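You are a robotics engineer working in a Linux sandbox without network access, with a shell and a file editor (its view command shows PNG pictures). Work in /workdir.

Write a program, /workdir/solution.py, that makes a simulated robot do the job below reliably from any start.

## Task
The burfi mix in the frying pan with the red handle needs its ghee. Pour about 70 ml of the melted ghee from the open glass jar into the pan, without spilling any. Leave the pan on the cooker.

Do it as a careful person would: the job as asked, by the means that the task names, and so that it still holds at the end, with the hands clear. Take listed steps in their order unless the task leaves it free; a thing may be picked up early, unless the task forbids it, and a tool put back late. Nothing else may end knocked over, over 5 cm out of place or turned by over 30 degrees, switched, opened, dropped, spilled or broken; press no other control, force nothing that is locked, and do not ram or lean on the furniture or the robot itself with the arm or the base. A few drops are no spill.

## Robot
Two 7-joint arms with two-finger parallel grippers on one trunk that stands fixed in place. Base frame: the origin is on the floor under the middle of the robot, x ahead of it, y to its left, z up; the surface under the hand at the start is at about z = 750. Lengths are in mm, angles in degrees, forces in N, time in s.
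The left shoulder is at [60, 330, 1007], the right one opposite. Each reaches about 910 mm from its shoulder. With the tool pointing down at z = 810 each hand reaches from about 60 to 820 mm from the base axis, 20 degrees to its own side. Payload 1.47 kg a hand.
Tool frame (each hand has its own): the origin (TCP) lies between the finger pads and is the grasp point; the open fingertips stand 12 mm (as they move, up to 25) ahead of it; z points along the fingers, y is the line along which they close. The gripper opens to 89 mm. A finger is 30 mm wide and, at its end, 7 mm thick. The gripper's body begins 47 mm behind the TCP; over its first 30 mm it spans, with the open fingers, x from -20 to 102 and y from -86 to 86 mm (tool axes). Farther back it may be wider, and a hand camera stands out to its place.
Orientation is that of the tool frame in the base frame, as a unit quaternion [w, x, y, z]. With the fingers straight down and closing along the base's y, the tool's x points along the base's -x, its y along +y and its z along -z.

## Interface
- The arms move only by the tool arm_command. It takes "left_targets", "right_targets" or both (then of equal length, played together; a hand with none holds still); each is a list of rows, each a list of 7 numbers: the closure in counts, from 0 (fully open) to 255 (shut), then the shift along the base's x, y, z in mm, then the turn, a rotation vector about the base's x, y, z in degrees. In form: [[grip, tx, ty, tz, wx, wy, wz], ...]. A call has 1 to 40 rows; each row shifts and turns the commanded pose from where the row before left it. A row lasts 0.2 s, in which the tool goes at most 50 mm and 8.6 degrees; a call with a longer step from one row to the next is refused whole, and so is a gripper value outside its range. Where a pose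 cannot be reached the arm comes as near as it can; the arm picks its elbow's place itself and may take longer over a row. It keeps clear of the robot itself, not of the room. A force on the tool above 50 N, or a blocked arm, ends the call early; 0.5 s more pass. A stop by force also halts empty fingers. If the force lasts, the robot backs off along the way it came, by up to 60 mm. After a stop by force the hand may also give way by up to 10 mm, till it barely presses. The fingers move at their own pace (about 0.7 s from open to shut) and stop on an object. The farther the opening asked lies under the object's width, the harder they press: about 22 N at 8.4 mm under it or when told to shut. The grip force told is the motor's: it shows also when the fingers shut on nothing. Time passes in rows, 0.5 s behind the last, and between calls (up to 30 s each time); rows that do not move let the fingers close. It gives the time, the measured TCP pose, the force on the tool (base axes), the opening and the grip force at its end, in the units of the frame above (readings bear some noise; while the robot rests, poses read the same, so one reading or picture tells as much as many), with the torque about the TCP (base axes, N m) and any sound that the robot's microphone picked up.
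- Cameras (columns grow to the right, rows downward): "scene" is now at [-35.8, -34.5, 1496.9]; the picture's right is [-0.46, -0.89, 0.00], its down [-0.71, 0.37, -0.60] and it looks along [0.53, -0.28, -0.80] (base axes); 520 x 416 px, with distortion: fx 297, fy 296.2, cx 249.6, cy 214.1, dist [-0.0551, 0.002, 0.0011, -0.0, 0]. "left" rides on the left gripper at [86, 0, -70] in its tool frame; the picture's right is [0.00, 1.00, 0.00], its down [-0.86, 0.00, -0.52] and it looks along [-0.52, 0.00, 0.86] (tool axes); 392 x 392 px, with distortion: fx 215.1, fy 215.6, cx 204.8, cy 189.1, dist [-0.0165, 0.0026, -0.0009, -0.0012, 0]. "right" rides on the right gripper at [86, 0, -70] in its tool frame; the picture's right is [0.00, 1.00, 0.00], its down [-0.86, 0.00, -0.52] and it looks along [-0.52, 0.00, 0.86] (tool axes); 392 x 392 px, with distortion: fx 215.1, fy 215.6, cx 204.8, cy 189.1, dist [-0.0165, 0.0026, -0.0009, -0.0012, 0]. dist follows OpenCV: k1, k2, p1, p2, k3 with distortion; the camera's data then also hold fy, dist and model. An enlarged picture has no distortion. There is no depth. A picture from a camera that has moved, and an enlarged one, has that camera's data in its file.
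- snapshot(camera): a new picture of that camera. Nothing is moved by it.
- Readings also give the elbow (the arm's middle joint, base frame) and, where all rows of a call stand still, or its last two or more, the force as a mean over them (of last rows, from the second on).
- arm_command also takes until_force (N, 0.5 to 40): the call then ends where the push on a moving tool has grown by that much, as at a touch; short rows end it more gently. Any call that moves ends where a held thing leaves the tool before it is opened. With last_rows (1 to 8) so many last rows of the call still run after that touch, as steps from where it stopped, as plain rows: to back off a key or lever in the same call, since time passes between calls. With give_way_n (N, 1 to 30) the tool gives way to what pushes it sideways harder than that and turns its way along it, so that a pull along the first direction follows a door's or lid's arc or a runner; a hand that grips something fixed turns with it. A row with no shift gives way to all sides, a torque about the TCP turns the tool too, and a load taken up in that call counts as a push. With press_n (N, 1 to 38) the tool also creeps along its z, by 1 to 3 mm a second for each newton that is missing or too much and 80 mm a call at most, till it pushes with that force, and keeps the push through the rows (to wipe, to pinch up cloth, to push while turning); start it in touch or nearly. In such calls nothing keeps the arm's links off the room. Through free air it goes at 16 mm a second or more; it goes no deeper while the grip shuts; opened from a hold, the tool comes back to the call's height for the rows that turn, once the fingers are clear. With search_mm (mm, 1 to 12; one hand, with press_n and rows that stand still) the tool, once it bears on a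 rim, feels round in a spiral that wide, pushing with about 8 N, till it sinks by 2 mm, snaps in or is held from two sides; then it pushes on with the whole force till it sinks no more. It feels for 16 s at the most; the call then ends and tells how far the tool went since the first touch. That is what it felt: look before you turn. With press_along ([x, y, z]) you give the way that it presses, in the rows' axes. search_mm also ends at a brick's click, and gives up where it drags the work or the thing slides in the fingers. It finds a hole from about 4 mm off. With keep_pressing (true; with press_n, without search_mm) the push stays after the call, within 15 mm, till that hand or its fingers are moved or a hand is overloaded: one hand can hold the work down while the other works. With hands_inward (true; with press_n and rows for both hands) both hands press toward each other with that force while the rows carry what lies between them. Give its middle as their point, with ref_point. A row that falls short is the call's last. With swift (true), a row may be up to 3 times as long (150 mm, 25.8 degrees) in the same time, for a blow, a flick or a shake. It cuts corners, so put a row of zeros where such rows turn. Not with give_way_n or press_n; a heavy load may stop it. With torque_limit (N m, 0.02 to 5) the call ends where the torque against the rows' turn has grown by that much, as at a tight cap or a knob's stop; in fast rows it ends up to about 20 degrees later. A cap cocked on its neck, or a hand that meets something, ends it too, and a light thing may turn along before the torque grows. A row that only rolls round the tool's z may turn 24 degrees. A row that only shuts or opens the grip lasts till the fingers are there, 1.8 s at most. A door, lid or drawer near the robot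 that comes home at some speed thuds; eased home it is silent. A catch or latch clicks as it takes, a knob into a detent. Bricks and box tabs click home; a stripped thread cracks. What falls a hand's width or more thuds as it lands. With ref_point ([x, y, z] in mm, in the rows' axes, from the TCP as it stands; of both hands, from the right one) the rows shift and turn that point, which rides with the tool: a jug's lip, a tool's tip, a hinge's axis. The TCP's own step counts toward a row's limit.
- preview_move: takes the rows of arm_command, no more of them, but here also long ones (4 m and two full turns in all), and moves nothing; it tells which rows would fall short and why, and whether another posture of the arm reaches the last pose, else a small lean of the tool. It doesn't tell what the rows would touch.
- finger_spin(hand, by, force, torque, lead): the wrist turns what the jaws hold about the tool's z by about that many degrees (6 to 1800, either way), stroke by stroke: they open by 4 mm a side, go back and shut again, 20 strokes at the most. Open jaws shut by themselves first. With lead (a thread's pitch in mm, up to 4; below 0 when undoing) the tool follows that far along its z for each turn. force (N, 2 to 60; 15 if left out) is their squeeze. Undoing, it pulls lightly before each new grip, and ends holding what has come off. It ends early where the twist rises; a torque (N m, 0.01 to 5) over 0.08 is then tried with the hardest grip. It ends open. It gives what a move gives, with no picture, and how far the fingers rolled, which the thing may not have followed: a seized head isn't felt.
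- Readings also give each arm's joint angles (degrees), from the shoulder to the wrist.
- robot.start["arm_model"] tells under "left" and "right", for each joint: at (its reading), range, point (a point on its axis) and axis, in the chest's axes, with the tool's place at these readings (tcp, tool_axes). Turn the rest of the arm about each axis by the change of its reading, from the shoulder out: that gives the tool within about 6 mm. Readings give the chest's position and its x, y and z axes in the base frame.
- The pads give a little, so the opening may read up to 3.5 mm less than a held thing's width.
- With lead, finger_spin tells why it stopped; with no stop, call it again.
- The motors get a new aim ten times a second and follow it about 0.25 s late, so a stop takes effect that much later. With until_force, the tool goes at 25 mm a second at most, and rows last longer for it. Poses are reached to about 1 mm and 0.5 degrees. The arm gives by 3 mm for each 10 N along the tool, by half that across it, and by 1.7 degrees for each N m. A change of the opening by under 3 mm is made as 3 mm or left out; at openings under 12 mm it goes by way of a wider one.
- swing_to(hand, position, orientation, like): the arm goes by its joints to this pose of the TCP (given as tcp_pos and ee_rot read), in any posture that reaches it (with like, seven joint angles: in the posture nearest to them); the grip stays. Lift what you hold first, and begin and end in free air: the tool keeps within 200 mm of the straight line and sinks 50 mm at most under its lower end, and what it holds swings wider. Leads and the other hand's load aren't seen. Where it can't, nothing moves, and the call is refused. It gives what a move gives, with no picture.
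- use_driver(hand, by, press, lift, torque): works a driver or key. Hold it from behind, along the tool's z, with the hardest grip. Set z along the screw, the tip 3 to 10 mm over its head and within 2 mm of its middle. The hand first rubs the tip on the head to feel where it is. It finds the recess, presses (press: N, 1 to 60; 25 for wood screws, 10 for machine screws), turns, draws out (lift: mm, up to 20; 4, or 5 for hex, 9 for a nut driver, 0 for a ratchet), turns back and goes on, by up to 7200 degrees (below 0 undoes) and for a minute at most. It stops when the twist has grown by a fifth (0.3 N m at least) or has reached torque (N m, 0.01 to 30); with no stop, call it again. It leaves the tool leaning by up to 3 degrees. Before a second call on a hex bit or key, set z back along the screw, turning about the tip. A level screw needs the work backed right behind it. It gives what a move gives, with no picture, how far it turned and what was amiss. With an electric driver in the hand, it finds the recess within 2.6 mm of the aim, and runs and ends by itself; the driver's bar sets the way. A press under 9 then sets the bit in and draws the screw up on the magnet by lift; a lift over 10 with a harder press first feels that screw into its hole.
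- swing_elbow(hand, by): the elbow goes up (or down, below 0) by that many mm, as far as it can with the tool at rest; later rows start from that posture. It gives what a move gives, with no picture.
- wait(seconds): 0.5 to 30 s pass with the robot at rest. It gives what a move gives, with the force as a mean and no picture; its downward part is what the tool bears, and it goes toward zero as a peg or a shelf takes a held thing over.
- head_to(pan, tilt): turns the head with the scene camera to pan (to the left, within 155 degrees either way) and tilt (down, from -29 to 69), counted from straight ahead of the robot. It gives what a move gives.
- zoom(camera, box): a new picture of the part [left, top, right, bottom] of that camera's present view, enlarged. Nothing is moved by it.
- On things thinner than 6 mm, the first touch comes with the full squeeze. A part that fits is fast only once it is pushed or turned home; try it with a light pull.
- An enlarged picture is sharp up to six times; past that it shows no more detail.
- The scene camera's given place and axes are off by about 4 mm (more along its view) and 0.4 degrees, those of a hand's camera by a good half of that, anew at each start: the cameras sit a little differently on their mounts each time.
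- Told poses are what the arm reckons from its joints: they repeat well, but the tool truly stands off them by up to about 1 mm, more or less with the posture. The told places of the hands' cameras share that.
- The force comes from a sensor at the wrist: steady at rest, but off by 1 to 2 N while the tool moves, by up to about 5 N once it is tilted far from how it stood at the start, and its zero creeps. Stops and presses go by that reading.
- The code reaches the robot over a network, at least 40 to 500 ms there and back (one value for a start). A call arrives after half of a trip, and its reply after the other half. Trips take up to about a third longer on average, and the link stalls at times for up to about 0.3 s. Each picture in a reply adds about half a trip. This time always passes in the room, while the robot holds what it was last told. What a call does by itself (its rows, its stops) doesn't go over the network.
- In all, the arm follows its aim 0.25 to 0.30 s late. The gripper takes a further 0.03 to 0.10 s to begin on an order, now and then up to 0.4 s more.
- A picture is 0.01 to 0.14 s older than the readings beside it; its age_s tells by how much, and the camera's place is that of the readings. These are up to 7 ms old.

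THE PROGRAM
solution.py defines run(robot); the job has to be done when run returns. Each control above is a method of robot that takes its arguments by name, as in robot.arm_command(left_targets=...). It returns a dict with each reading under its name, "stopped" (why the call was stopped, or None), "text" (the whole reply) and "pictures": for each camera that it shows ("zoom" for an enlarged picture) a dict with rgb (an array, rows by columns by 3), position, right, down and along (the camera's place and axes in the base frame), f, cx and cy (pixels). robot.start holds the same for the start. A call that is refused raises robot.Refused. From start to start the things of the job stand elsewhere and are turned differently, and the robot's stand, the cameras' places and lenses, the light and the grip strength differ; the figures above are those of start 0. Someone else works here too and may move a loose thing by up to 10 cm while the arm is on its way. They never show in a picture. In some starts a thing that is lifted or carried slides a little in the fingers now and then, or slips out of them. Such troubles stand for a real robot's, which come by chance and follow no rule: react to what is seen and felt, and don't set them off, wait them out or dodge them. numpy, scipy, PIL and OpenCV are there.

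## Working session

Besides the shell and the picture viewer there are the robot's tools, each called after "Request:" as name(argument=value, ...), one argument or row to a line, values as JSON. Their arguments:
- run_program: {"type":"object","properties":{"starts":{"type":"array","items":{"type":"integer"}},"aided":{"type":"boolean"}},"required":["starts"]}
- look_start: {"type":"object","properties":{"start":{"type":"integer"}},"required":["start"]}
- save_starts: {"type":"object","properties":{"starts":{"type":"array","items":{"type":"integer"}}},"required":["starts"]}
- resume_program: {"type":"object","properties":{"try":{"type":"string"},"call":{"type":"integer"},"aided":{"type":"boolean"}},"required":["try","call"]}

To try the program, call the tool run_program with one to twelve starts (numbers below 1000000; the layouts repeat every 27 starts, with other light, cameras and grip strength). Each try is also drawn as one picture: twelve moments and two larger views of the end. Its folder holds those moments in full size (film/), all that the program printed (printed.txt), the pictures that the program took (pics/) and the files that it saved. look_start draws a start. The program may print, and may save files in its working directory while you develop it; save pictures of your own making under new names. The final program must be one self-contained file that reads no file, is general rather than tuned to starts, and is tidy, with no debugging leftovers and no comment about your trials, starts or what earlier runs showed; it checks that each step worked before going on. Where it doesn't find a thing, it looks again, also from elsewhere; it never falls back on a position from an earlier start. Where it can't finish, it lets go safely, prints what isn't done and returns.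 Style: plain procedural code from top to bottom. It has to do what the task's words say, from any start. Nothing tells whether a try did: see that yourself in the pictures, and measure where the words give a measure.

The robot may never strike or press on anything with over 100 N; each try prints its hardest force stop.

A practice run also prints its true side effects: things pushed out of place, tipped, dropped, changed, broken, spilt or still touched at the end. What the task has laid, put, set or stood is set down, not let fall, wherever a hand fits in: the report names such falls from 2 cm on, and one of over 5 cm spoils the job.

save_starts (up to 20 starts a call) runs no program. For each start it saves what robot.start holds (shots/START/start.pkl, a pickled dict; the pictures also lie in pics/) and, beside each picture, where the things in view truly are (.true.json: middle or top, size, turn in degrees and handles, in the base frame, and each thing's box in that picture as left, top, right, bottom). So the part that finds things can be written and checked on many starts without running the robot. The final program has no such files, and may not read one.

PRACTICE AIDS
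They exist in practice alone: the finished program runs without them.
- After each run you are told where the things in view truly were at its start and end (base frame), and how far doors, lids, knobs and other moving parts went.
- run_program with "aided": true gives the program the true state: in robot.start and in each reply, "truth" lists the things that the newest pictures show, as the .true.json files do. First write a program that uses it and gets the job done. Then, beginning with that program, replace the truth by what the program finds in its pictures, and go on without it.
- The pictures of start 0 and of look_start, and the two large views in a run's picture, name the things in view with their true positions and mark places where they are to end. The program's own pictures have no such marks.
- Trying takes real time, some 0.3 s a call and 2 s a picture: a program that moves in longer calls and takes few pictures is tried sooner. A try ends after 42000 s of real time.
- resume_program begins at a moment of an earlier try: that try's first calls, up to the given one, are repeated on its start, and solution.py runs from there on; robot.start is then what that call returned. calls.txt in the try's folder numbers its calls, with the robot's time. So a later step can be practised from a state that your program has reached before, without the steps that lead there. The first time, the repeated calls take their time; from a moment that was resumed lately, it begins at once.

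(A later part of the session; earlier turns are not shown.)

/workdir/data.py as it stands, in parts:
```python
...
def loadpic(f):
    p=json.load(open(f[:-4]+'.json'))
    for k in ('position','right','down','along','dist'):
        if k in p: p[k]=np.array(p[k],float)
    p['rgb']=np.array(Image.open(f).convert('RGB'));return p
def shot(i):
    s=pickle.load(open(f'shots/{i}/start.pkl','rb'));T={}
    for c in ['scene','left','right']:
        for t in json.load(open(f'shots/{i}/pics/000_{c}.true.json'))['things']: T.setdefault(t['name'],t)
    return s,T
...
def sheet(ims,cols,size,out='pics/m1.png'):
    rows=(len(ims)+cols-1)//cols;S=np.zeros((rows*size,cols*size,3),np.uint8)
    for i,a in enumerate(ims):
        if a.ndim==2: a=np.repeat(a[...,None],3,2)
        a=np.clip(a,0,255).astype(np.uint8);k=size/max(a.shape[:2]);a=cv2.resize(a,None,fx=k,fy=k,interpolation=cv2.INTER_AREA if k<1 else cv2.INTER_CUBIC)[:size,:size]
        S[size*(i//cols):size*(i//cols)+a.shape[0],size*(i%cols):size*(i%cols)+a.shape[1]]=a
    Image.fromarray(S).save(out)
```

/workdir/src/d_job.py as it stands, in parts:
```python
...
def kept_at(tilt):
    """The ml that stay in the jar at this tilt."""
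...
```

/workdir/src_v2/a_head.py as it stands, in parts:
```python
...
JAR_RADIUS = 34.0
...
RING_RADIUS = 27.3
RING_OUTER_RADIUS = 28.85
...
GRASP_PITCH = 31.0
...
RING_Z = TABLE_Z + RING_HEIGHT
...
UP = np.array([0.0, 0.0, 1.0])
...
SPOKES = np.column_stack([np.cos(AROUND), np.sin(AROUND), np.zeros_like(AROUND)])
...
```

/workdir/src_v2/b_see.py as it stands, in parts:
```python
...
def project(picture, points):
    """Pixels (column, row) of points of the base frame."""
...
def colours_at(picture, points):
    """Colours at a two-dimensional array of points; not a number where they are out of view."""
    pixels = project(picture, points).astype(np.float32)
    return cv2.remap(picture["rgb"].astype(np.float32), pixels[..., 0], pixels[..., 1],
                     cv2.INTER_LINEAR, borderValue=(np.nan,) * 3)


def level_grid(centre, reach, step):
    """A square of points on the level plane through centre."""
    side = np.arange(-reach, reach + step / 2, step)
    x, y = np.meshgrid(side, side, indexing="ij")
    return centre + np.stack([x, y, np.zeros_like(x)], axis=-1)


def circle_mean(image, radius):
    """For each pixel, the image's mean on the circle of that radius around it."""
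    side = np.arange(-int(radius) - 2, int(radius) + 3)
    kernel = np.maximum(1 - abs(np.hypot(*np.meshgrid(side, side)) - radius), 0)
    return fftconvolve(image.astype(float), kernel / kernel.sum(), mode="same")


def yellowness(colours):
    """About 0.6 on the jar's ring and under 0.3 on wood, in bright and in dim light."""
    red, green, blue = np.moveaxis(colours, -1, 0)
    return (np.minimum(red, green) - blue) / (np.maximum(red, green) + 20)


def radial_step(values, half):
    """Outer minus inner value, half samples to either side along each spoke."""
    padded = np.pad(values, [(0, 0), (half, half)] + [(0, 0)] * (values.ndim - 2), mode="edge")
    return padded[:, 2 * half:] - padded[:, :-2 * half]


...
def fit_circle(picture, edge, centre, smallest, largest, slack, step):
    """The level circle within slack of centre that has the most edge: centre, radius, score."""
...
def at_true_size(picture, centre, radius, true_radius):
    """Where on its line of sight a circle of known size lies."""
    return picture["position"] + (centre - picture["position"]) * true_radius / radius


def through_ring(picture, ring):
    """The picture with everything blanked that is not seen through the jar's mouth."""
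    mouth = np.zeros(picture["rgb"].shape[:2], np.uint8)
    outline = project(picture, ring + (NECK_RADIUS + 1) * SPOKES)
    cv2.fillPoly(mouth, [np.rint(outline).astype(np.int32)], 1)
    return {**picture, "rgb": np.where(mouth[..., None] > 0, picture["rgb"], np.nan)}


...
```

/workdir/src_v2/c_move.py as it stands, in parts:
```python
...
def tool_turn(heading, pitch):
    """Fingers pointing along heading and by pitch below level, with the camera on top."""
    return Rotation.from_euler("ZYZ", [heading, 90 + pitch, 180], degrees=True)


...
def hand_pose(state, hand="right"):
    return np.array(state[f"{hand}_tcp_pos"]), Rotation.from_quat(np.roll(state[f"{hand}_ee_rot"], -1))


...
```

View /workdir/pics/m1.png

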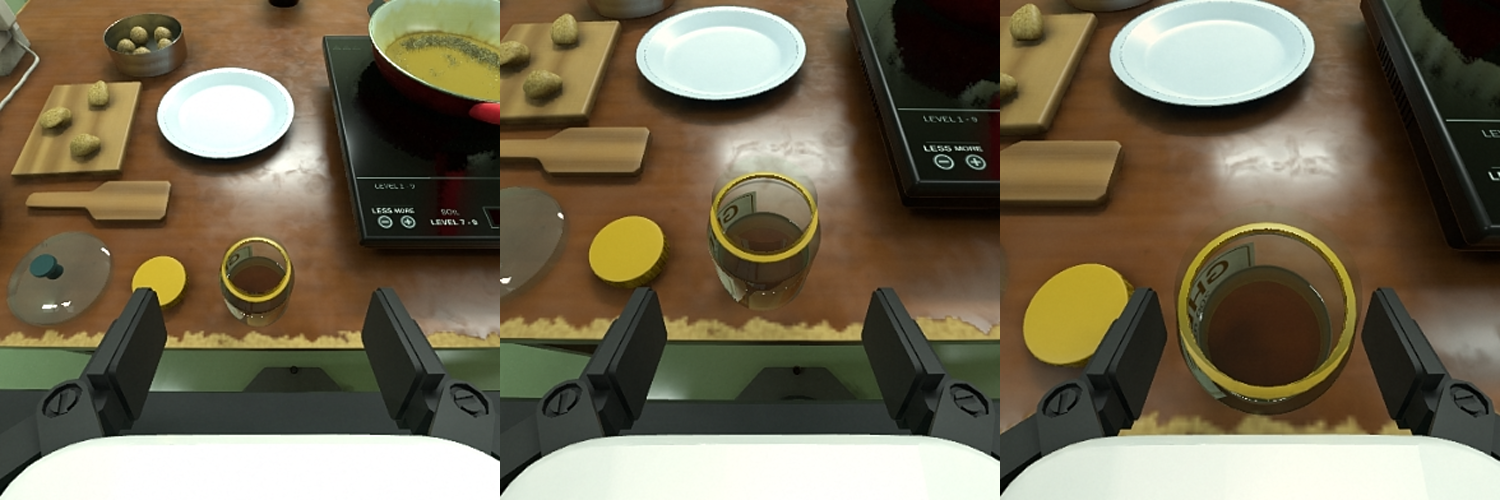

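```bash
cd /workdir && cat tring.py | head -40; cat > tv.py <<'E'
from data import *
exec(open('src/a_head.py').read()+open('src/b_see.py').read())
def votes_of(picture,near,reach=130):
    grid = level_grid(np.array([*near[:2], RING_Z]), reach + JAR_RADIUS, 1.0)
    yellow = gaussian_filter(np.nan_to_num(yellowness(colours_at(picture, grid))), 0.7)
    thin_lines = white_tophat(yellow, footprint=np.hypot(*np.mgrid[-4:5, -4:5]) < 4.5)
    votes = circle_mean(np.clip((thin_lines - 0.03) / 0.12, 0, 1), RING_RADIUS)
    best = np.unravel_index(np.argmax(votes), votes.shape)
    return grid,yellow,thin_lines,votes,best
if __name__=='__main__':
    ims=[]
    for f in ['009','012','014']:
        p=loadpic(f'runs/035_start1033/pics/{f}_right.png')
        g,y,t,v,b=votes_of(p,[257,103])
        print(g[b],v[b],fit_circle(p, ring_edge, g[b], 26, 32, 3, 0.1))
        c=slice(114,215)
        ims+=[np.nan_to_num(colours_at(p,g))[c,c][::-1,::-1],y[c,c][::-1,::-1]*350,t[c,c][::-1,::-1]*1500]
    sheet(ims,3,300)
E
python3 tv.py
```

```text
from data import *
import time,os
exec(open('src/a_head.py').read()+open('src/b_see.py').read())
def find_ring(picture, near, reach):
    grid = level_grid(near, reach + JAR_RADIUS, 1.0)
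    colours, seen = colours_at(picture, grid)
    yellow = cv2.GaussianBlur((yellowness(colours) * seen).astype(np.float32), (0, 0), 0.7)
    thin = cv2.morphologyEx(yellow, cv2.MORPH_TOPHAT, cv2.getStructuringElement(cv2.MORPH_ELLIPSE, (9, 9)))
    votes = circle_mean(np.clip((thin - 0.03) / 0.12, 0, 1), RING_RADIUS)
    best = np.unravel_index(np.argmax(votes), votes.shape)
    v=votes.copy();cv2.circle(v,(int(best[1]),int(best[0])),12,0,-1)
    return grid[best], float(votes[best]),float(v.max()),thin
ims=[]
for run in sorted(os.listdir('runs')):
    if not os.path.exists(f'runs/{run}/log.pkl') or run[:3] not in ('009',): continue
    L=log(run);J=np.r_[truth(L['start'][0],'ghee jar')['centre'][:2],833]
    o=run
    for t,near,reach in (('scene_185',[300,70,833.],160),('hover_raw',J+[20,-30,0],130),('hover_55',J,15)):
        p=L[t][1];t0=time.time();c,v,v2,thin=find_ring(p,np.array(near),reach)
        cc,r,s=fit_circle(p,ring_response,c,23,32,3,0.2)
        o+=' | %s %.2f/%.2f fit %s r%.1f s%.2f'%((c-J)[:2].round(),v,v2,(cc-J)[:2].round(1),r,s)
        if t!='hover_55': ims.append(thin*600)
    print(o,round(time.time()-t0,2))
sheet(ims[:12],4,390)
[255. 103. 833.] 0.7711124928577139 (array([256.32, 103.42, 833.  ]), np.float64(27.987228322774172), 0.4437059462070465)
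[254. 103. 833.] 0.9063452907546576 (array([254.28, 103.47, 833.  ]), np.float64(27.232582103973254), 0.5371921062469482)
[254. 103. 833.] 0.49845820316361783 (array([256.93, 103.27, 833.  ]), np.float64(26.599504229053856), 0.7502961754798889)
```

View /workdir/pics/m1.png

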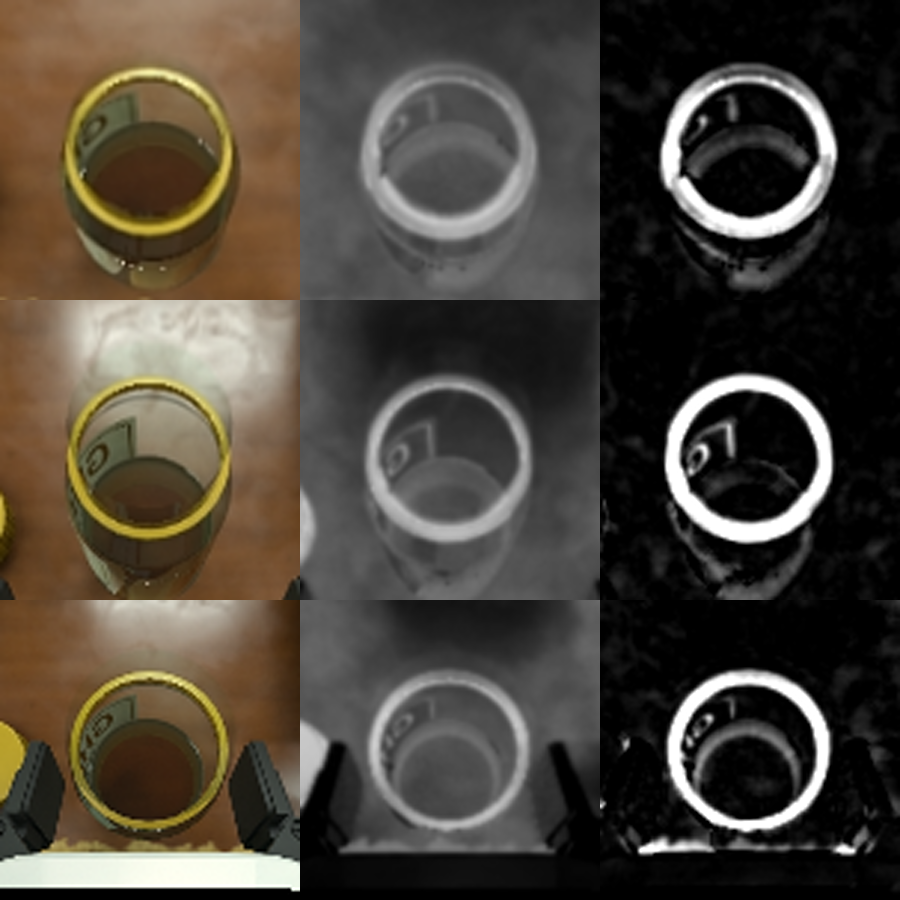

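```bash
cd /workdir && cat > tilted.py <<'E'
from data import *
def tilted(run,kind='zoom'):
    out=[]
    for f in sorted(glob.glob(f'{run}/pics/*_{kind}.png'))[1:]:
        j=json.load(open(f[:-4]+'.json'))
        if j['position'][2]<1000 and j['down'][2]>0.6: out.append(f)
    return out
if __name__=='__main__':
    ims=[]
    for r in sorted(glob.glob('runs/035_*')):
        fs=tilted(r);print(r,[f[-12:] for f in fs])
        for f in fs[:1]:
            a=np.ascontiguousarray(loadpic(f)['rgb']);cv2.putText(a,r[-4:],(2,384),0,.6,(255,0,0),2);ims.append(a)
    sheet(ims,4,380)
E
python3 tilted.py
```

```text
runs/035_start1016 ['037_zoom.png']
runs/035_start1021 ['039_zoom.png']
runs/035_start1022 ['040_zoom.png']
runs/035_start1024 ['038_zoom.png']
runs/035_start1025 ['046_zoom.png']
runs/035_start1026 ['037_zoom.png', '040_zoom.png']
runs/035_start1027 ['038_zoom.png']
runs/035_start1028 ['037_zoom.png', '040_zoom.png']
runs/035_start1029 ['037_zoom.png']
runs/035_start1030 ['038_zoom.png']
runs/035_start1032 ['038_zoom.png']
runs/035_start1033 []
```

View /workdir/pics/m1.png

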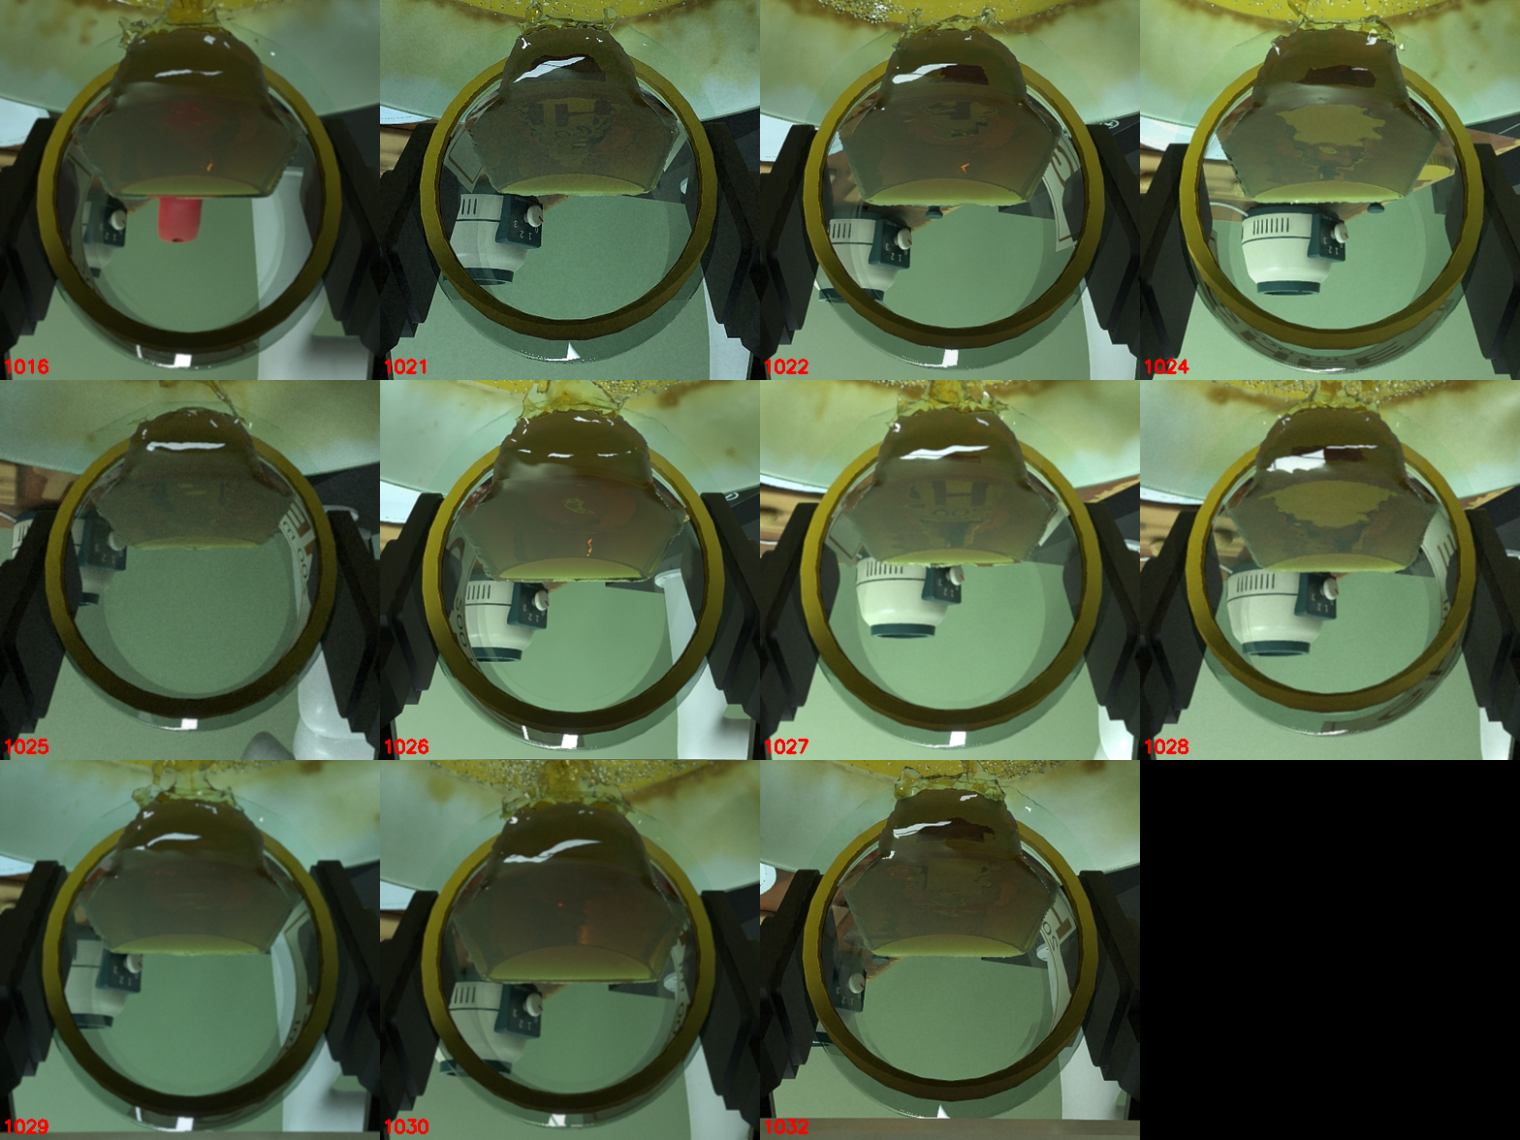

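```bash
cd /workdir && cat > tfloor.py <<'E'
from tilted import *
import sys,time
exec(''.join(open('src/%s.py'%n).read() for n in('a_head','b_see','c_move','d_job')))
np.set_printoptions(precision=1,suppress=True,linewidth=200)
def seen_from(picture,pose):
    back=pose[1].inv()
    return {**picture,"position":back.apply(picture["position"]-pose[0]),**{k:back.apply(picture[k]) for k in("right","down","along")}}
def floor_edge(colours):
    shade=np.log(colours[...,0]+colours[...,1]+20)
    return np.tanh(-radial_step(shade,5)/K)
K=0.08
def cases(pat):
  for r in sorted(glob.glob(pat)):
    fs=tilted(r)
    if not fs: continue
    L=pickle.load(open(r+'/dev.pkl','rb'))
    V=[b for n,a,b in L if n=='=look_into_jar'];T=[b for n,a,b in L if n=='=tilt_that_keeps']
    for n,a,b in L:
        if isinstance(b,dict) and 'right_tcp_pos' in b:
            st=b
            if n=='zoom' and hand_pose(st)[1].apply([0,0,1])@hand_pose(st)[1].apply([-1,0,0])<9 and hand_pose(st)[1].apply([1,0,0])[2]<0: break
        if n=='=find_held_ring': p,t=hand_pose(st);loc=t.inv().apply(b-p)
    p,t=hand_pose(st)
    turn=t*tool_turn(0,GRASP_PITCH).inv()
    yield r,fs,V,T,(p+t.apply(loc),turn)
if __name__=='__main__':
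  ims=[]
  for r,fs,V,T,pose in cases('runs/035_*'):
    for f in fs:
        t0=time.time()
        pic=seen_from(loadpic(f),pose)
        c,rad,sc=fit_circle(pic,ring_edge,np.zeros(3),22,35,12,0.1);ring=at_true_size(pic,c,rad,RING_OUTER_RADIUS)
        fc,fr,fs_=fit_circle(through_ring(pic,ring),floor_edge,ring-80*UP,28,38,12,0.1)
        axis=pose[1].apply(ring-fc);tilt=np.degrees(np.arccos(axis[2]/np.linalg.norm(axis)))
        print(r[-4:],'ring',ring,'%.2f'%sc,'floor',fc-ring,'r%.1f s%.2f'%(fr,fs_),'aim %.1f hand %.1f seen %.1f'%(T[1],np.degrees(np.arccos(pose[1].apply(UP)[2])),tilt),'kept model %.1f read %.1f'%(kept_at(tilt),V[-1]),'%.2fs'%(time.time()-t0))
        a=np.ascontiguousarray(pic['rgb'])
        for cc,rr in((c,rad),(fc,fr)):
            for u in project(pic,cc+rr*SPOKES[::2]): cv2.circle(a,(int(round(u[0])),int(round(u[1]))),1,(255,0,0),-1)
        ims.append(a)
  sheet(ims[:12],4,380)
E
python3 tfloor.py
```

```text
1016 ring [-129.8  130.4    7.9] 0.00 floor [-13.5 -13.5 -80. ] r26.5 s0.00 aim 86.0 hand 1.2 seen 14.6 kept model 249.6 read 44.0 0.11s
1021 ring [-161.3   71.6    4.1] 0.00 floor [-13.5 -13.5 -80. ] r26.5 s0.00 aim 86.7 hand 0.2 seen 13.6 kept model 250.3 read 40.5 0.06s
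1022 ring [-127.5  136.4    2.6] 0.00 floor [-13.5 -13.5 -80. ] r26.5 s0.00 aim 84.2 hand 0.4 seen 13.6 kept model 250.3 read 43.6 0.06s
1024 ring [-215.7   73.9    3.4] 0.00 floor [-13.5 -13.5 -80. ] r26.5 s0.00 aim 87.1 hand 0.2 seen 13.2 kept model 250.6 read 28.8 0.06s
1025 ring [ 35.7 -64.8   2.9] 0.03 floor [-13.5 -13.5 -80. ] r26.5 s0.00 aim 90.3 hand 7.2 seen 19.2 kept model 246.4 read 29.2 0.06s
1026 ring [-181.3   34.8    5.5] 0.00 floor [-13.5 -13.5 -80. ] r26.5 s0.00 aim 85.3 hand 0.7 seen 14.0 kept model 250.0 read 46.1 0.06s
1026 ring [-181.3   34.8    5.5] 0.00 floor [-13.5 -13.5 -80. ] r26.5 s0.00 aim 85.3 hand 0.7 seen 14.0 kept model 250.0 read 46.1 0.06s
1027 ring [-169.3   80.6    6.8] 0.00 floor [-13.5 -13.5 -80. ] r26.5 s0.00 aim 88.0 hand 0.5 seen 13.7 kept model 250.3 read 34.6 0.06s
1028 ring [-190.5   23.2    5.1] 0.00 floor [-13.5 -13.5 -80. ] r26.5 s0.00 aim 88.3 hand 0.1 seen 13.5 kept model 250.4 read 31.2 0.06s
1028 ring [-190.5   23.2    4.9] 0.00 floor [-13.5 -13.5 -80. ] r26.5 s0.00 aim 88.3 hand 0.1 seen 13.5 kept model 250.4 read 31.2 0.06s
1029 ring [ 79.3 -21.2   0.7] 0.01 floor [-13.5 -13.5 -80. ] r26.5 s0.00 aim 86.0 hand 1.9 seen 14.9 kept model 249.4 read 37.0 0.06s
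1030 ring [-146.9   86.8  -11.8] 0.00 floor [-13.5 -13.5 -80. ] r26.5 s0.00 aim 83.4 hand 4.4 seen 16.7 kept model 248.2 read 66.8 0.06s
1032 ring [-162.7   90.2    5.6] 0.00 floor [-13.5 -13.5 -80. ] r26.5 s0.00 aim 85.7 hand 0.5 seen 13.6 kept model 250.3 read 38.6 0.06s
```

```bash
cd /workdir && python3 - <<'E'
s=open('tfloor.py').read()
s=s.replace("""            if n=='zoom' and hand_pose(st)[1].apply([0,0,1])@hand_pose(st)[1].apply([-1,0,0])<9 and hand_pose(st)[1].apply([1,0,0])[2]<0: break
""","""            if st['clock']>15 and 'loc' in dir() and hand_pose(st)[1].apply([1,0,0])[2]<-0.2 and st['right_opening']<75: break
""")
open('tfloor.py','w').write(s)
E
python3 tfloor.py; python3 - <<'E'
import pickle
L=pickle.load(open('/workdir/runs/035_start1030/dev.pkl','rb'))
for n,a,b in L:
    if n in('zoom','snapshot'): print(n,list(b.keys())[:6],b.get('clock'));
E
```

```text
1016 ring [0.2 0.1 2.5] 0.66 floor [-13.2  -7.3 -80. ] r32.1 s0.26 aim 86.0 hand 87.0 seen 96.4 kept model 13.9 read 44.0 0.11s
1021 ring [0.8 0.3 1.6] 0.75 floor [-13.  -11.1 -80. ] r28.4 s0.22 aim 86.7 hand 86.8 seen 96.0 kept model 14.6 read 40.5 0.06s
1022 ring [-0.1 -0.2  2.3] 0.74 floor [-13.5   3.2 -80. ] r32.6 s0.22 aim 84.2 hand 85.1 seen 94.6 kept model 17.0 read 43.6 0.06s
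1024 ring [-0.4  0.1  3.1] 0.71 floor [-11.5  -4.  -80. ] r31.1 s0.20 aim 87.1 hand 87.4 seen 95.6 kept model 15.3 read 28.8 0.06s
1025 ring [ 2.2 -0.5  0.6] 0.69 floor [  7.9   0.2 -80. ] r34.5 s0.46 aim 90.3 hand 94.2 seen 88.6 kept model 31.6 read 29.2 0.06s
1026 ring [ 0.3 -0.4  1.9] 0.69 floor [-12.3   7.4 -80. ] r29.1 s0.23 aim 85.3 hand 85.6 seen 94.4 kept model 17.5 read 46.1 0.06s
1026 ring [ 0.2 -0.4  1.9] 0.73 floor [-12.8   5.5 -80. ] r32.3 s0.24 aim 85.3 hand 85.6 seen 94.8 kept model 16.8 read 46.1 0.06s
1027 ring [ 0.8 -0.2  2.1] 0.72 floor [  1.5   0.2 -80. ] r34.7 s0.38 aim 88.0 hand 88.2 seen 87.1 kept model 37.2 read 34.6 0.06s
1028 ring [ 2.   0.1 -0.2] 0.71 floor [-12.8  -2.8 -80. ] r32.9 s0.20 aim 88.3 hand 88.1 seen 97.2 kept model 12.7 read 31.2 0.06s
1028 ring [ 1.8 -0.  -0.1] 0.74 floor [-12.6  -0.5 -80. ] r34.4 s0.23 aim 88.3 hand 88.1 seen 97.1 kept model 12.9 read 31.2 0.06s
1029 ring [-0.4  0.2  0.9] 0.57 floor [-11.    2.4 -80. ] r28.5 s0.21 aim 86.0 hand 86.0 seen 93.8 kept model 18.5 read 37.0 0.06s
1030 ring [-1.3  0.1 -0.2] 0.67 floor [ 11.9 -11.  -80. ] r31.6 s0.25 aim 83.4 hand 83.6 seen 75.2 kept model 90.2 read 66.8 0.06s
1032 ring [1.1 0.1 1.4] 0.75 floor [-13.1  -0.7 -80. ] r32.0 s0.27 aim 85.7 hand 85.7 seen 95.0 kept model 16.4 read 38.6 0.06s
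snapshot ['stopped', 'text', 'taken'] None
snapshot ['stopped', 'text', 'taken'] None
zoom ['stopped', 'text', '3.13 times; it has an f, cx and cy of its own'] None
snapshot ['stopped', 'text', 'taken'] None
snapshot ['stopped', 'text', 'taken'] None
snapshot ['stopped', 'text', 'taken'] None
snapshot ['stopped', 'text', 'taken'] None
zoom ['stopped', 'text', '1.64 times; it has an f, cx and cy of its own'] None
snapshot ['stopped', 'text', 'taken'] None
snapshot ['stopped', 'text', 'taken'] None
zoom ['stopped', 'text', '2.04 times; it has an f, cx and cy of its own'] None
snapshot ['stopped', 'text', 'taken'] None
zoom ['stopped', 'text', '2.04 times; it has an f, cx and cy of its own'] None
snapshot ['stopped', 'text', 'taken'] None
zoom ['stopped', 'text', '2.04 times; it has an f, cx and cy of its own'] None
snapshot ['stopped', 'text', 'taken'] None
snapshot ['stopped', 'text', 'taken'] None
zoom ['stopped', 'text', '2.09 times; it has an f, cx and cy of its own'] None
snapshot ['stopped', 'text', 'taken'] None
zoom ['stopped', 'text', '2.03 times; it has an f, cx and cy of its own'] None
snapshot ['stopped', 'text', 'taken'] None
zoom ['stopped', 'text', '1.89 times; it has an f, cx and cy of its own'] None
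snapshot ['stopped', 'text', 'taken'] None
```

```bash
cd /workdir && cat > tfloor2.py <<'E'
from tfloor import *
ims=[]
for r,fs,V,T,pose in cases('runs/035_*'):
    pic=seen_from(loadpic(fs[0]),pose)
    c,rad,sc=fit_circle(pic,ring_edge,np.zeros(3),22,35,12,0.1);ring=at_true_size(pic,c,rad,RING_OUTER_RADIUS)
    g=level_grid(ring-80*UP,48,0.25);col=np.nan_to_num(colours_at(pic,g))
    sh=np.log(col[...,0]+col[...,1]+20);sh=gaussian_filter(sh,1.2)
    d=(g-g[192,192])[...,:2];d/=np.linalg.norm(d,axis=-1,keepdims=True)+1e-9
    gx,gy=np.gradient(sh);ims.append((128-(gx*d[...,0]+gy*d[...,1])*8000)[::-1,::-1])
sheet(ims,4,385)
E
python3 tfloor2.py
```

```text
(no output)
```

View /workdir/pics/m1.png

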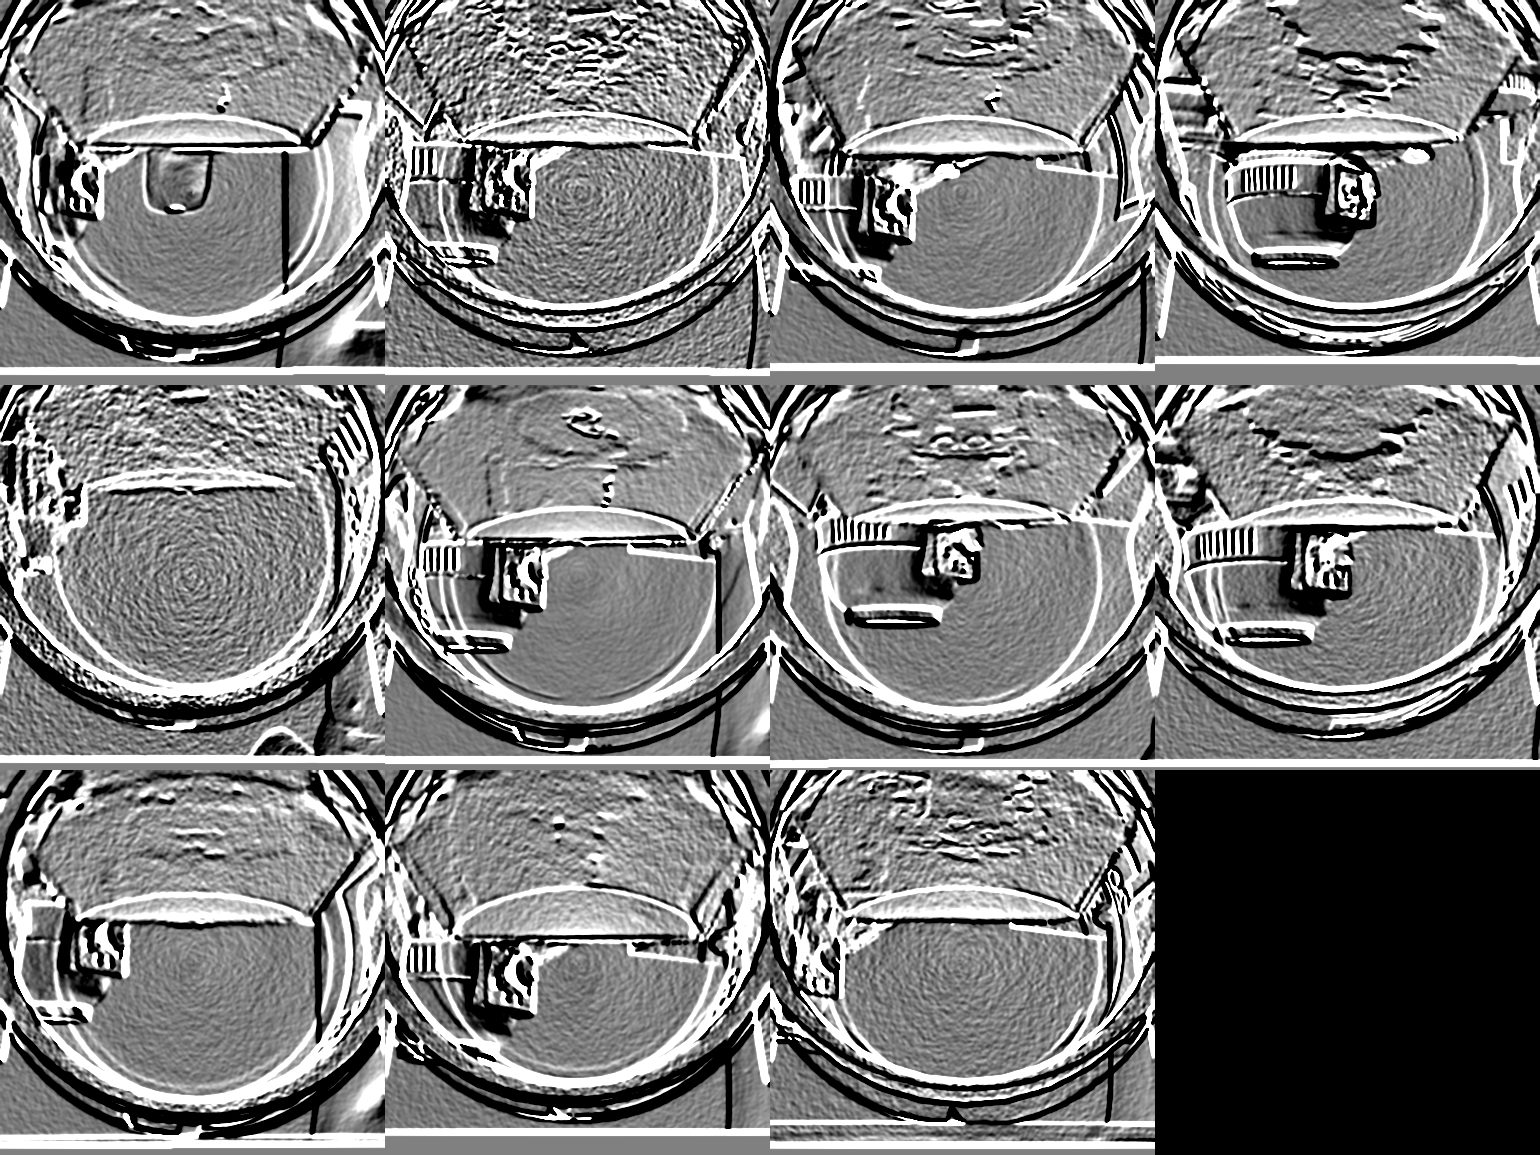

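```bash
cd /workdir && cat > tfloor3.py <<'E'
from tfloor import *
ims=[]
def scan(pic,ring,shifts,radii,sig=1.0):
    pic={**pic,'rgb':cv2.GaussianBlur(pic['rgb'].astype(np.float32),(0,0),sig)}
    pic=through_ring(pic,ring)
    dry=SPOKES[SPOKES[:,0]<0.1]
    out=[]
    for s in shifts:
        col=colours_at(pic,ring+[s,0,-80]+radii[:,None,None]*dry[None])
        out.append(np.log(col.sum(-1)+20))
    return np.array(out)
shifts=np.arange(-8,14,0.2);radii=np.arange(26,40,0.2)
for r,fs,V,T,pose in cases('runs/035_*'):
    pic=seen_from(loadpic(fs[0]),pose)
    c,rad,sc=fit_circle(pic,ring_edge,np.zeros(3),22,35,12,0.1);ring=at_true_size(pic,c,rad,RING_OUTER_RADIUS)
    S=scan(pic,ring,shifts,radii);D=S[:,:-6]-S[:,6:];R=radii[3:-3]
    resp=np.nan_to_num(D/0.07*np.exp(0.5-0.5*(D/0.07)**2)).mean(-1)
    i,j=np.unravel_index(resp.argmax(),resp.shape)
    print(r[-4:],'%.1f r%.1f s%.2f'%(shifts[i],R[j],resp[i,j]),(np.nanmedian(D[i],-1)[j-24:j+12:2]*100).round())
    ims.append(resp*400+50)
sheet(ims,6,250)
E
python3 tfloor3.py 2>/dev/null
```

```text
1016 4.0 r32.6 s0.35 [-0. -0. -0. -0. -0. -0. -0.  0.  0.  0.  1.  1.  1.  1.  0. -2. -0.  5.]
1021 3.4 r34.6 s0.30 [-1. -0. -0.  0.  1.  1.  1.  0.  1.  1.  1.  4.  8. 11.  9.  3.  0.  1.]
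1022 1.8 r34.4 s0.31 [-0.  0.  0.  0.  0.  1.  0. -0.  0.  0.  1.  3.  8. 11.  9.  7.  4.  2.]
1024 2.4 r34.8 s0.28 [ 1.  0.  1.  1.  1.  0. -0. -0.  0.  1.  3.  7.  9.  8.  3.  1.  1.  1.]
1025 8.2 r34.2 s0.59 [-0.  0. -0.  0.  0.  0.  1.  1.  1.  1.  1.  2.  6. 11. 13.  8.  3.  1.]
1026 1.6 r34.2 s0.39 [-0.  0.  0.  0.  0.  1.  1.  0. -0. -1.  0.  2.  6. 10.  5.  1. -0. -1.]
1027 1.2 r34.0 s0.46 [-0. -0. -0. -0.  0.  0.  1.  1.  1.  0.  1.  3.  8. 13. 15. 10.  4.  2.]
1028 4.4 r34.8 s0.28 [-0. -0. -0. -0.  0.  1.  1.  1.  1.  1.  1.  4.  7.  7.  8.  3.  2.  0.]
1029 4.0 r34.8 s0.49 [-0. -0. -0. -1. -1. -1. -0. -0. -0. -0.  1.  2.  3.  3.  1.  2.  2.  1.]
1030 3.2 r34.0 s0.36 [ 0.  0.  0. -1. -1. -1. -1.  0.  1.  3.  7. 11.  9.  5.  2.  0. -1. -1.]
1032 5.6 r34.8 s0.31 [-0. -0. -0.  0. -0. -0. -0. -0.  0.  1.  1.  3.  5.  5.  3.  1.  4.  4.]
```

View /workdir/pics/m1.png

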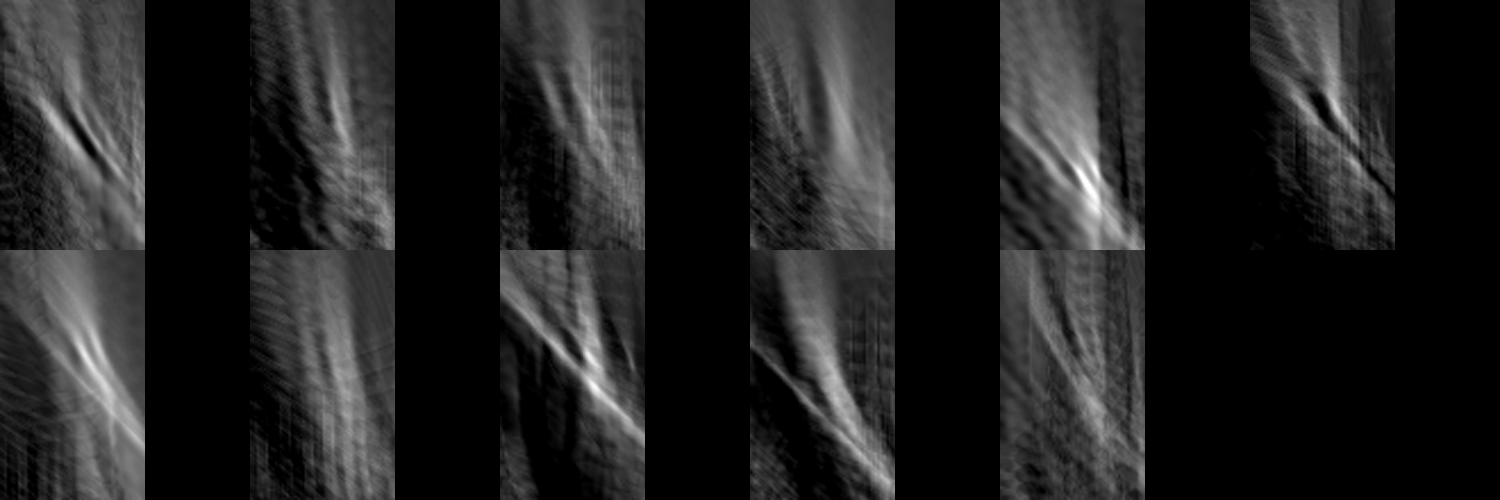

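```bash
cd /workdir && python3 - <<'E'
from tfloor import *
for r in sorted(glob.glob('runs/035_*')):
    L=pickle.load(open(r+'/dev.pkl','rb'));o=''
    for n,a,b in L:
        if isinstance(b,dict) and 'right_tcp_pos' in b and b['clock']>20 and hand_pose(b)[1].apply([1,0,0])[2]<-0.2:
            o+=f" | {b['clock']} F{b['right_contact_force']} T{b['right_wrist_torque']}"
    print(r[-4:],o[:200])
for i in (17,1016%27,12,6,4):
    s,T=shot(i);print(i,T['frying pan'])
E
```

```text
1016  | 41.0 F[0.0, -0.4, -2.5] T[0.03, -0.01, -0.01] | 42.5 F[0.0, -0.2, -2.2] T[0.02, -0.01, -0.01]
1021  | 49.4 F[0.2, 0.0, -2.2] T[-0.05, 0.02, 0.02] | 51.9 F[0.2, -0.1, -2.1] T[-0.04, 0.02, 0.02]
1022  | 49.8 F[-0.2, -0.1, -2.0] T[-0.03, -0.04, -0.01] | 52.2 F[0.0, -0.1, -1.9] T[-0.02, -0.02, 0.0]
1024  | 40.9 F[-0.6, 0.6, -1.9] T[-0.12, -0.11, -0.02] | 42.3 F[-0.4, 0.7, -2.3] T[-0.1, -0.07, 0.0]
1025  | 51.7 F[0.2, 0.1, -1.7] T[-0.07, 0.01, -0.02] | 53.4 F[0.3, 0.0, -1.5] T[-0.06, 0.02, -0.01]
1026  | 37.9 F[0.2, 0.3, -2.2] T[-0.06, 0.01, 0.02] | 39.1 F[0.2, 0.1, -2.0] T[-0.05, 0.01, 0.01] | 40.5 F[0.2, 0.1, -1.9] T[-0.04, 0.01, 0.01]
1027  | 41.1 F[0.1, -0.2, -2.5] T[0.03, 0.01, -0.01] | 42.6 F[0.0, -0.2, -2.4] T[0.04, 0.0, -0.01]
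1028  | 37.4 F[0.3, 0.0, -2.1] T[-0.04, 0.02, 0.02] | 38.6 F[0.2, -0.1, -2.1] T[0.0, 0.03, 0.02] | 39.8 F[0.2, 0.0, -2.1] T[-0.01, 0.02, 0.02]
1029  | 39.6 F[0.1, 0.2, -2.1] T[-0.06, -0.02, 0.01] | 41.1 F[0.0, 0.1, -2.0] T[-0.06, -0.01, 0.01]
1030  | 43.6 F[-0.1, -0.9, -2.8] T[0.12, -0.02, -0.04] | 45.4 F[-0.2, -1.1, -2.7] T[0.14, -0.03, -0.04]
1032  | 46.6 F[-0.7, 0.0, -2.0] T[-0.02, -0.11, -0.04] | 48.7 F[-0.7, 0.1, -1.9] T[-0.03, -0.1, -0.03]
1033 
17 {'name': 'frying pan', 'centre': [457.0, -119.0, 854.0], 'size': [361.0, 267.0, 83.0], 'yaw': 82.0, 'tilt': 0, 'foot_top_z': [812.0, 895.0], 'handles': [[375.0, 20.0, 882.0]], 'box': [212, 168, 346, 241]}
17 {'name': 'frying pan', 'centre': [457.0, -119.0, 854.0], 'size': [361.0, 267.0, 83.0], 'yaw': 82.0, 'tilt': 0, 'foot_top_z': [812.0, 895.0], 'handles': [[375.0, 20.0, 882.0]], 'box': [212, 168, 346, 241]}
12 {'name': 'frying pan', 'centre': [589.0, -163.0, 854.0], 'size': [361.0, 267.0, 83.0], 'yaw': 43.0, 'tilt': 0, 'foot_top_z': [812.0, 895.0], 'handles': [[613.0, -4.0, 882.0]], 'box': [130, 158, 259, 219]}
6 {'name': 'frying pan', 'centre': [573.0, -140.0, 854.0], 'size': [361.0, 267.0, 83.0], 'yaw': 12.0, 'tilt': 0, 'foot_top_z': [812.0, 895.0], 'handles': [[676.0, -15.0, 882.0]], 'box': [182, 187, 289, 262]}
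4 {'name': 'frying pan', 'centre': [573.0, -199.0, 854.0], 'size': [361.0, 267.0, 83.0], 'yaw': -29.0, 'tilt': 0, 'foot_top_z': [812.0, 895.0], 'handles': [[733.0, -174.0, 882.0]], 'box': [251, 129, 330, 220]}
```

View /workdir/runs/035_start1016/film.png

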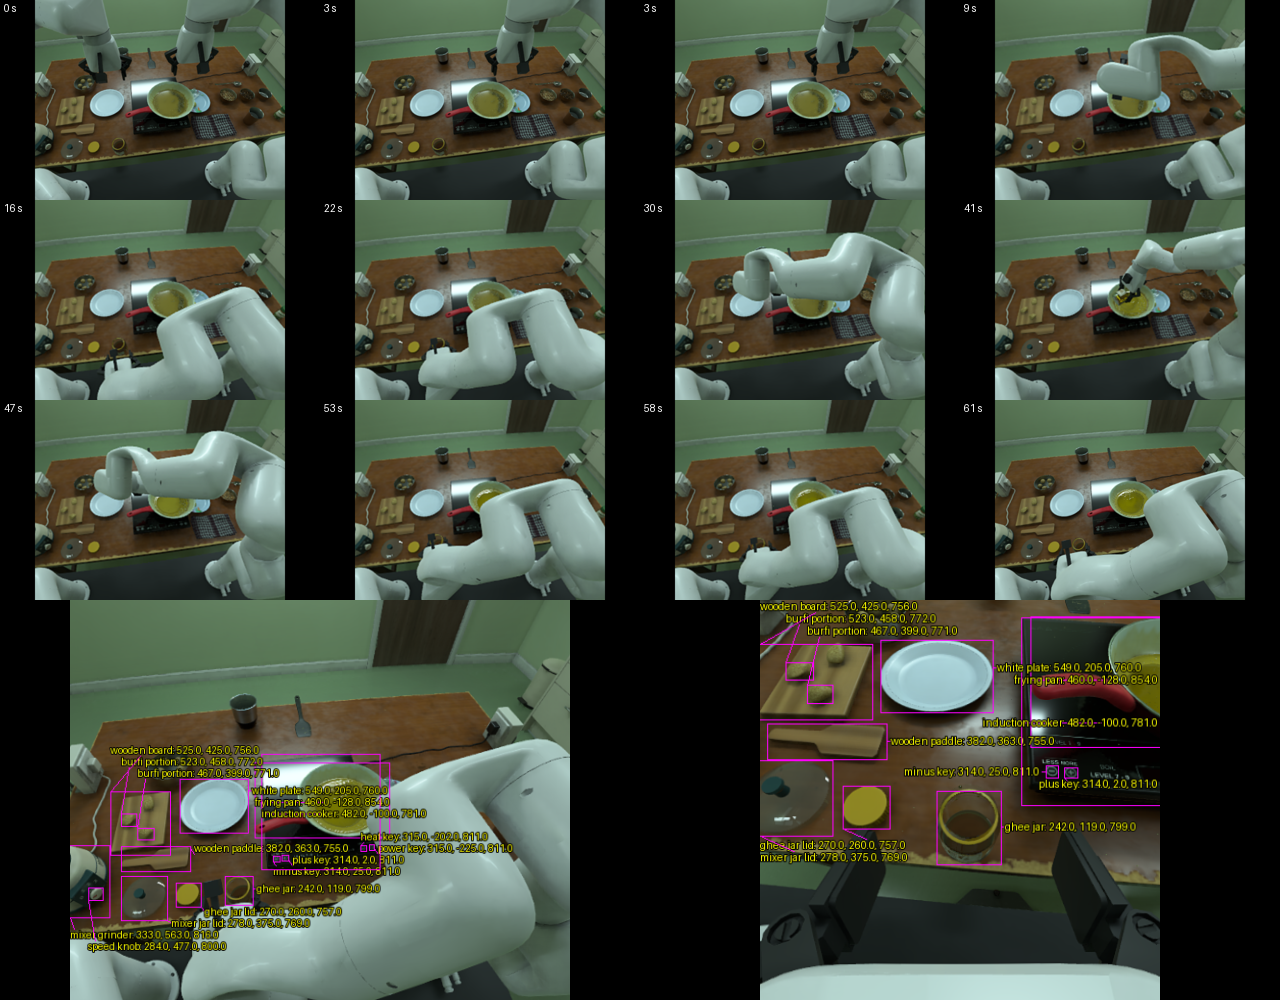

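```bash
cd /workdir && python3 - <<'E'
from tilted import *
ims=[]
for r in sorted(glob.glob('runs/035_*')):
    fs=tilted(r,'right')
    for f in fs[:1]:
        a=np.ascontiguousarray(loadpic(f)['rgb'][:200,20:380]);cv2.putText(a,r[-4:],(2,194),0,.5,(255,0,0),1);ims.append(cv2.resize(a,None,fx=1.4,fy=1.4,interpolation=cv2.INTER_CUBIC))
ims.append(ims[0]*0)
Image.fromarray(np.vstack([np.hstack(ims[i:i+3]) for i in range(0,12,3)])).save('pics/m1.png')
E
```

```text
(no output)
```

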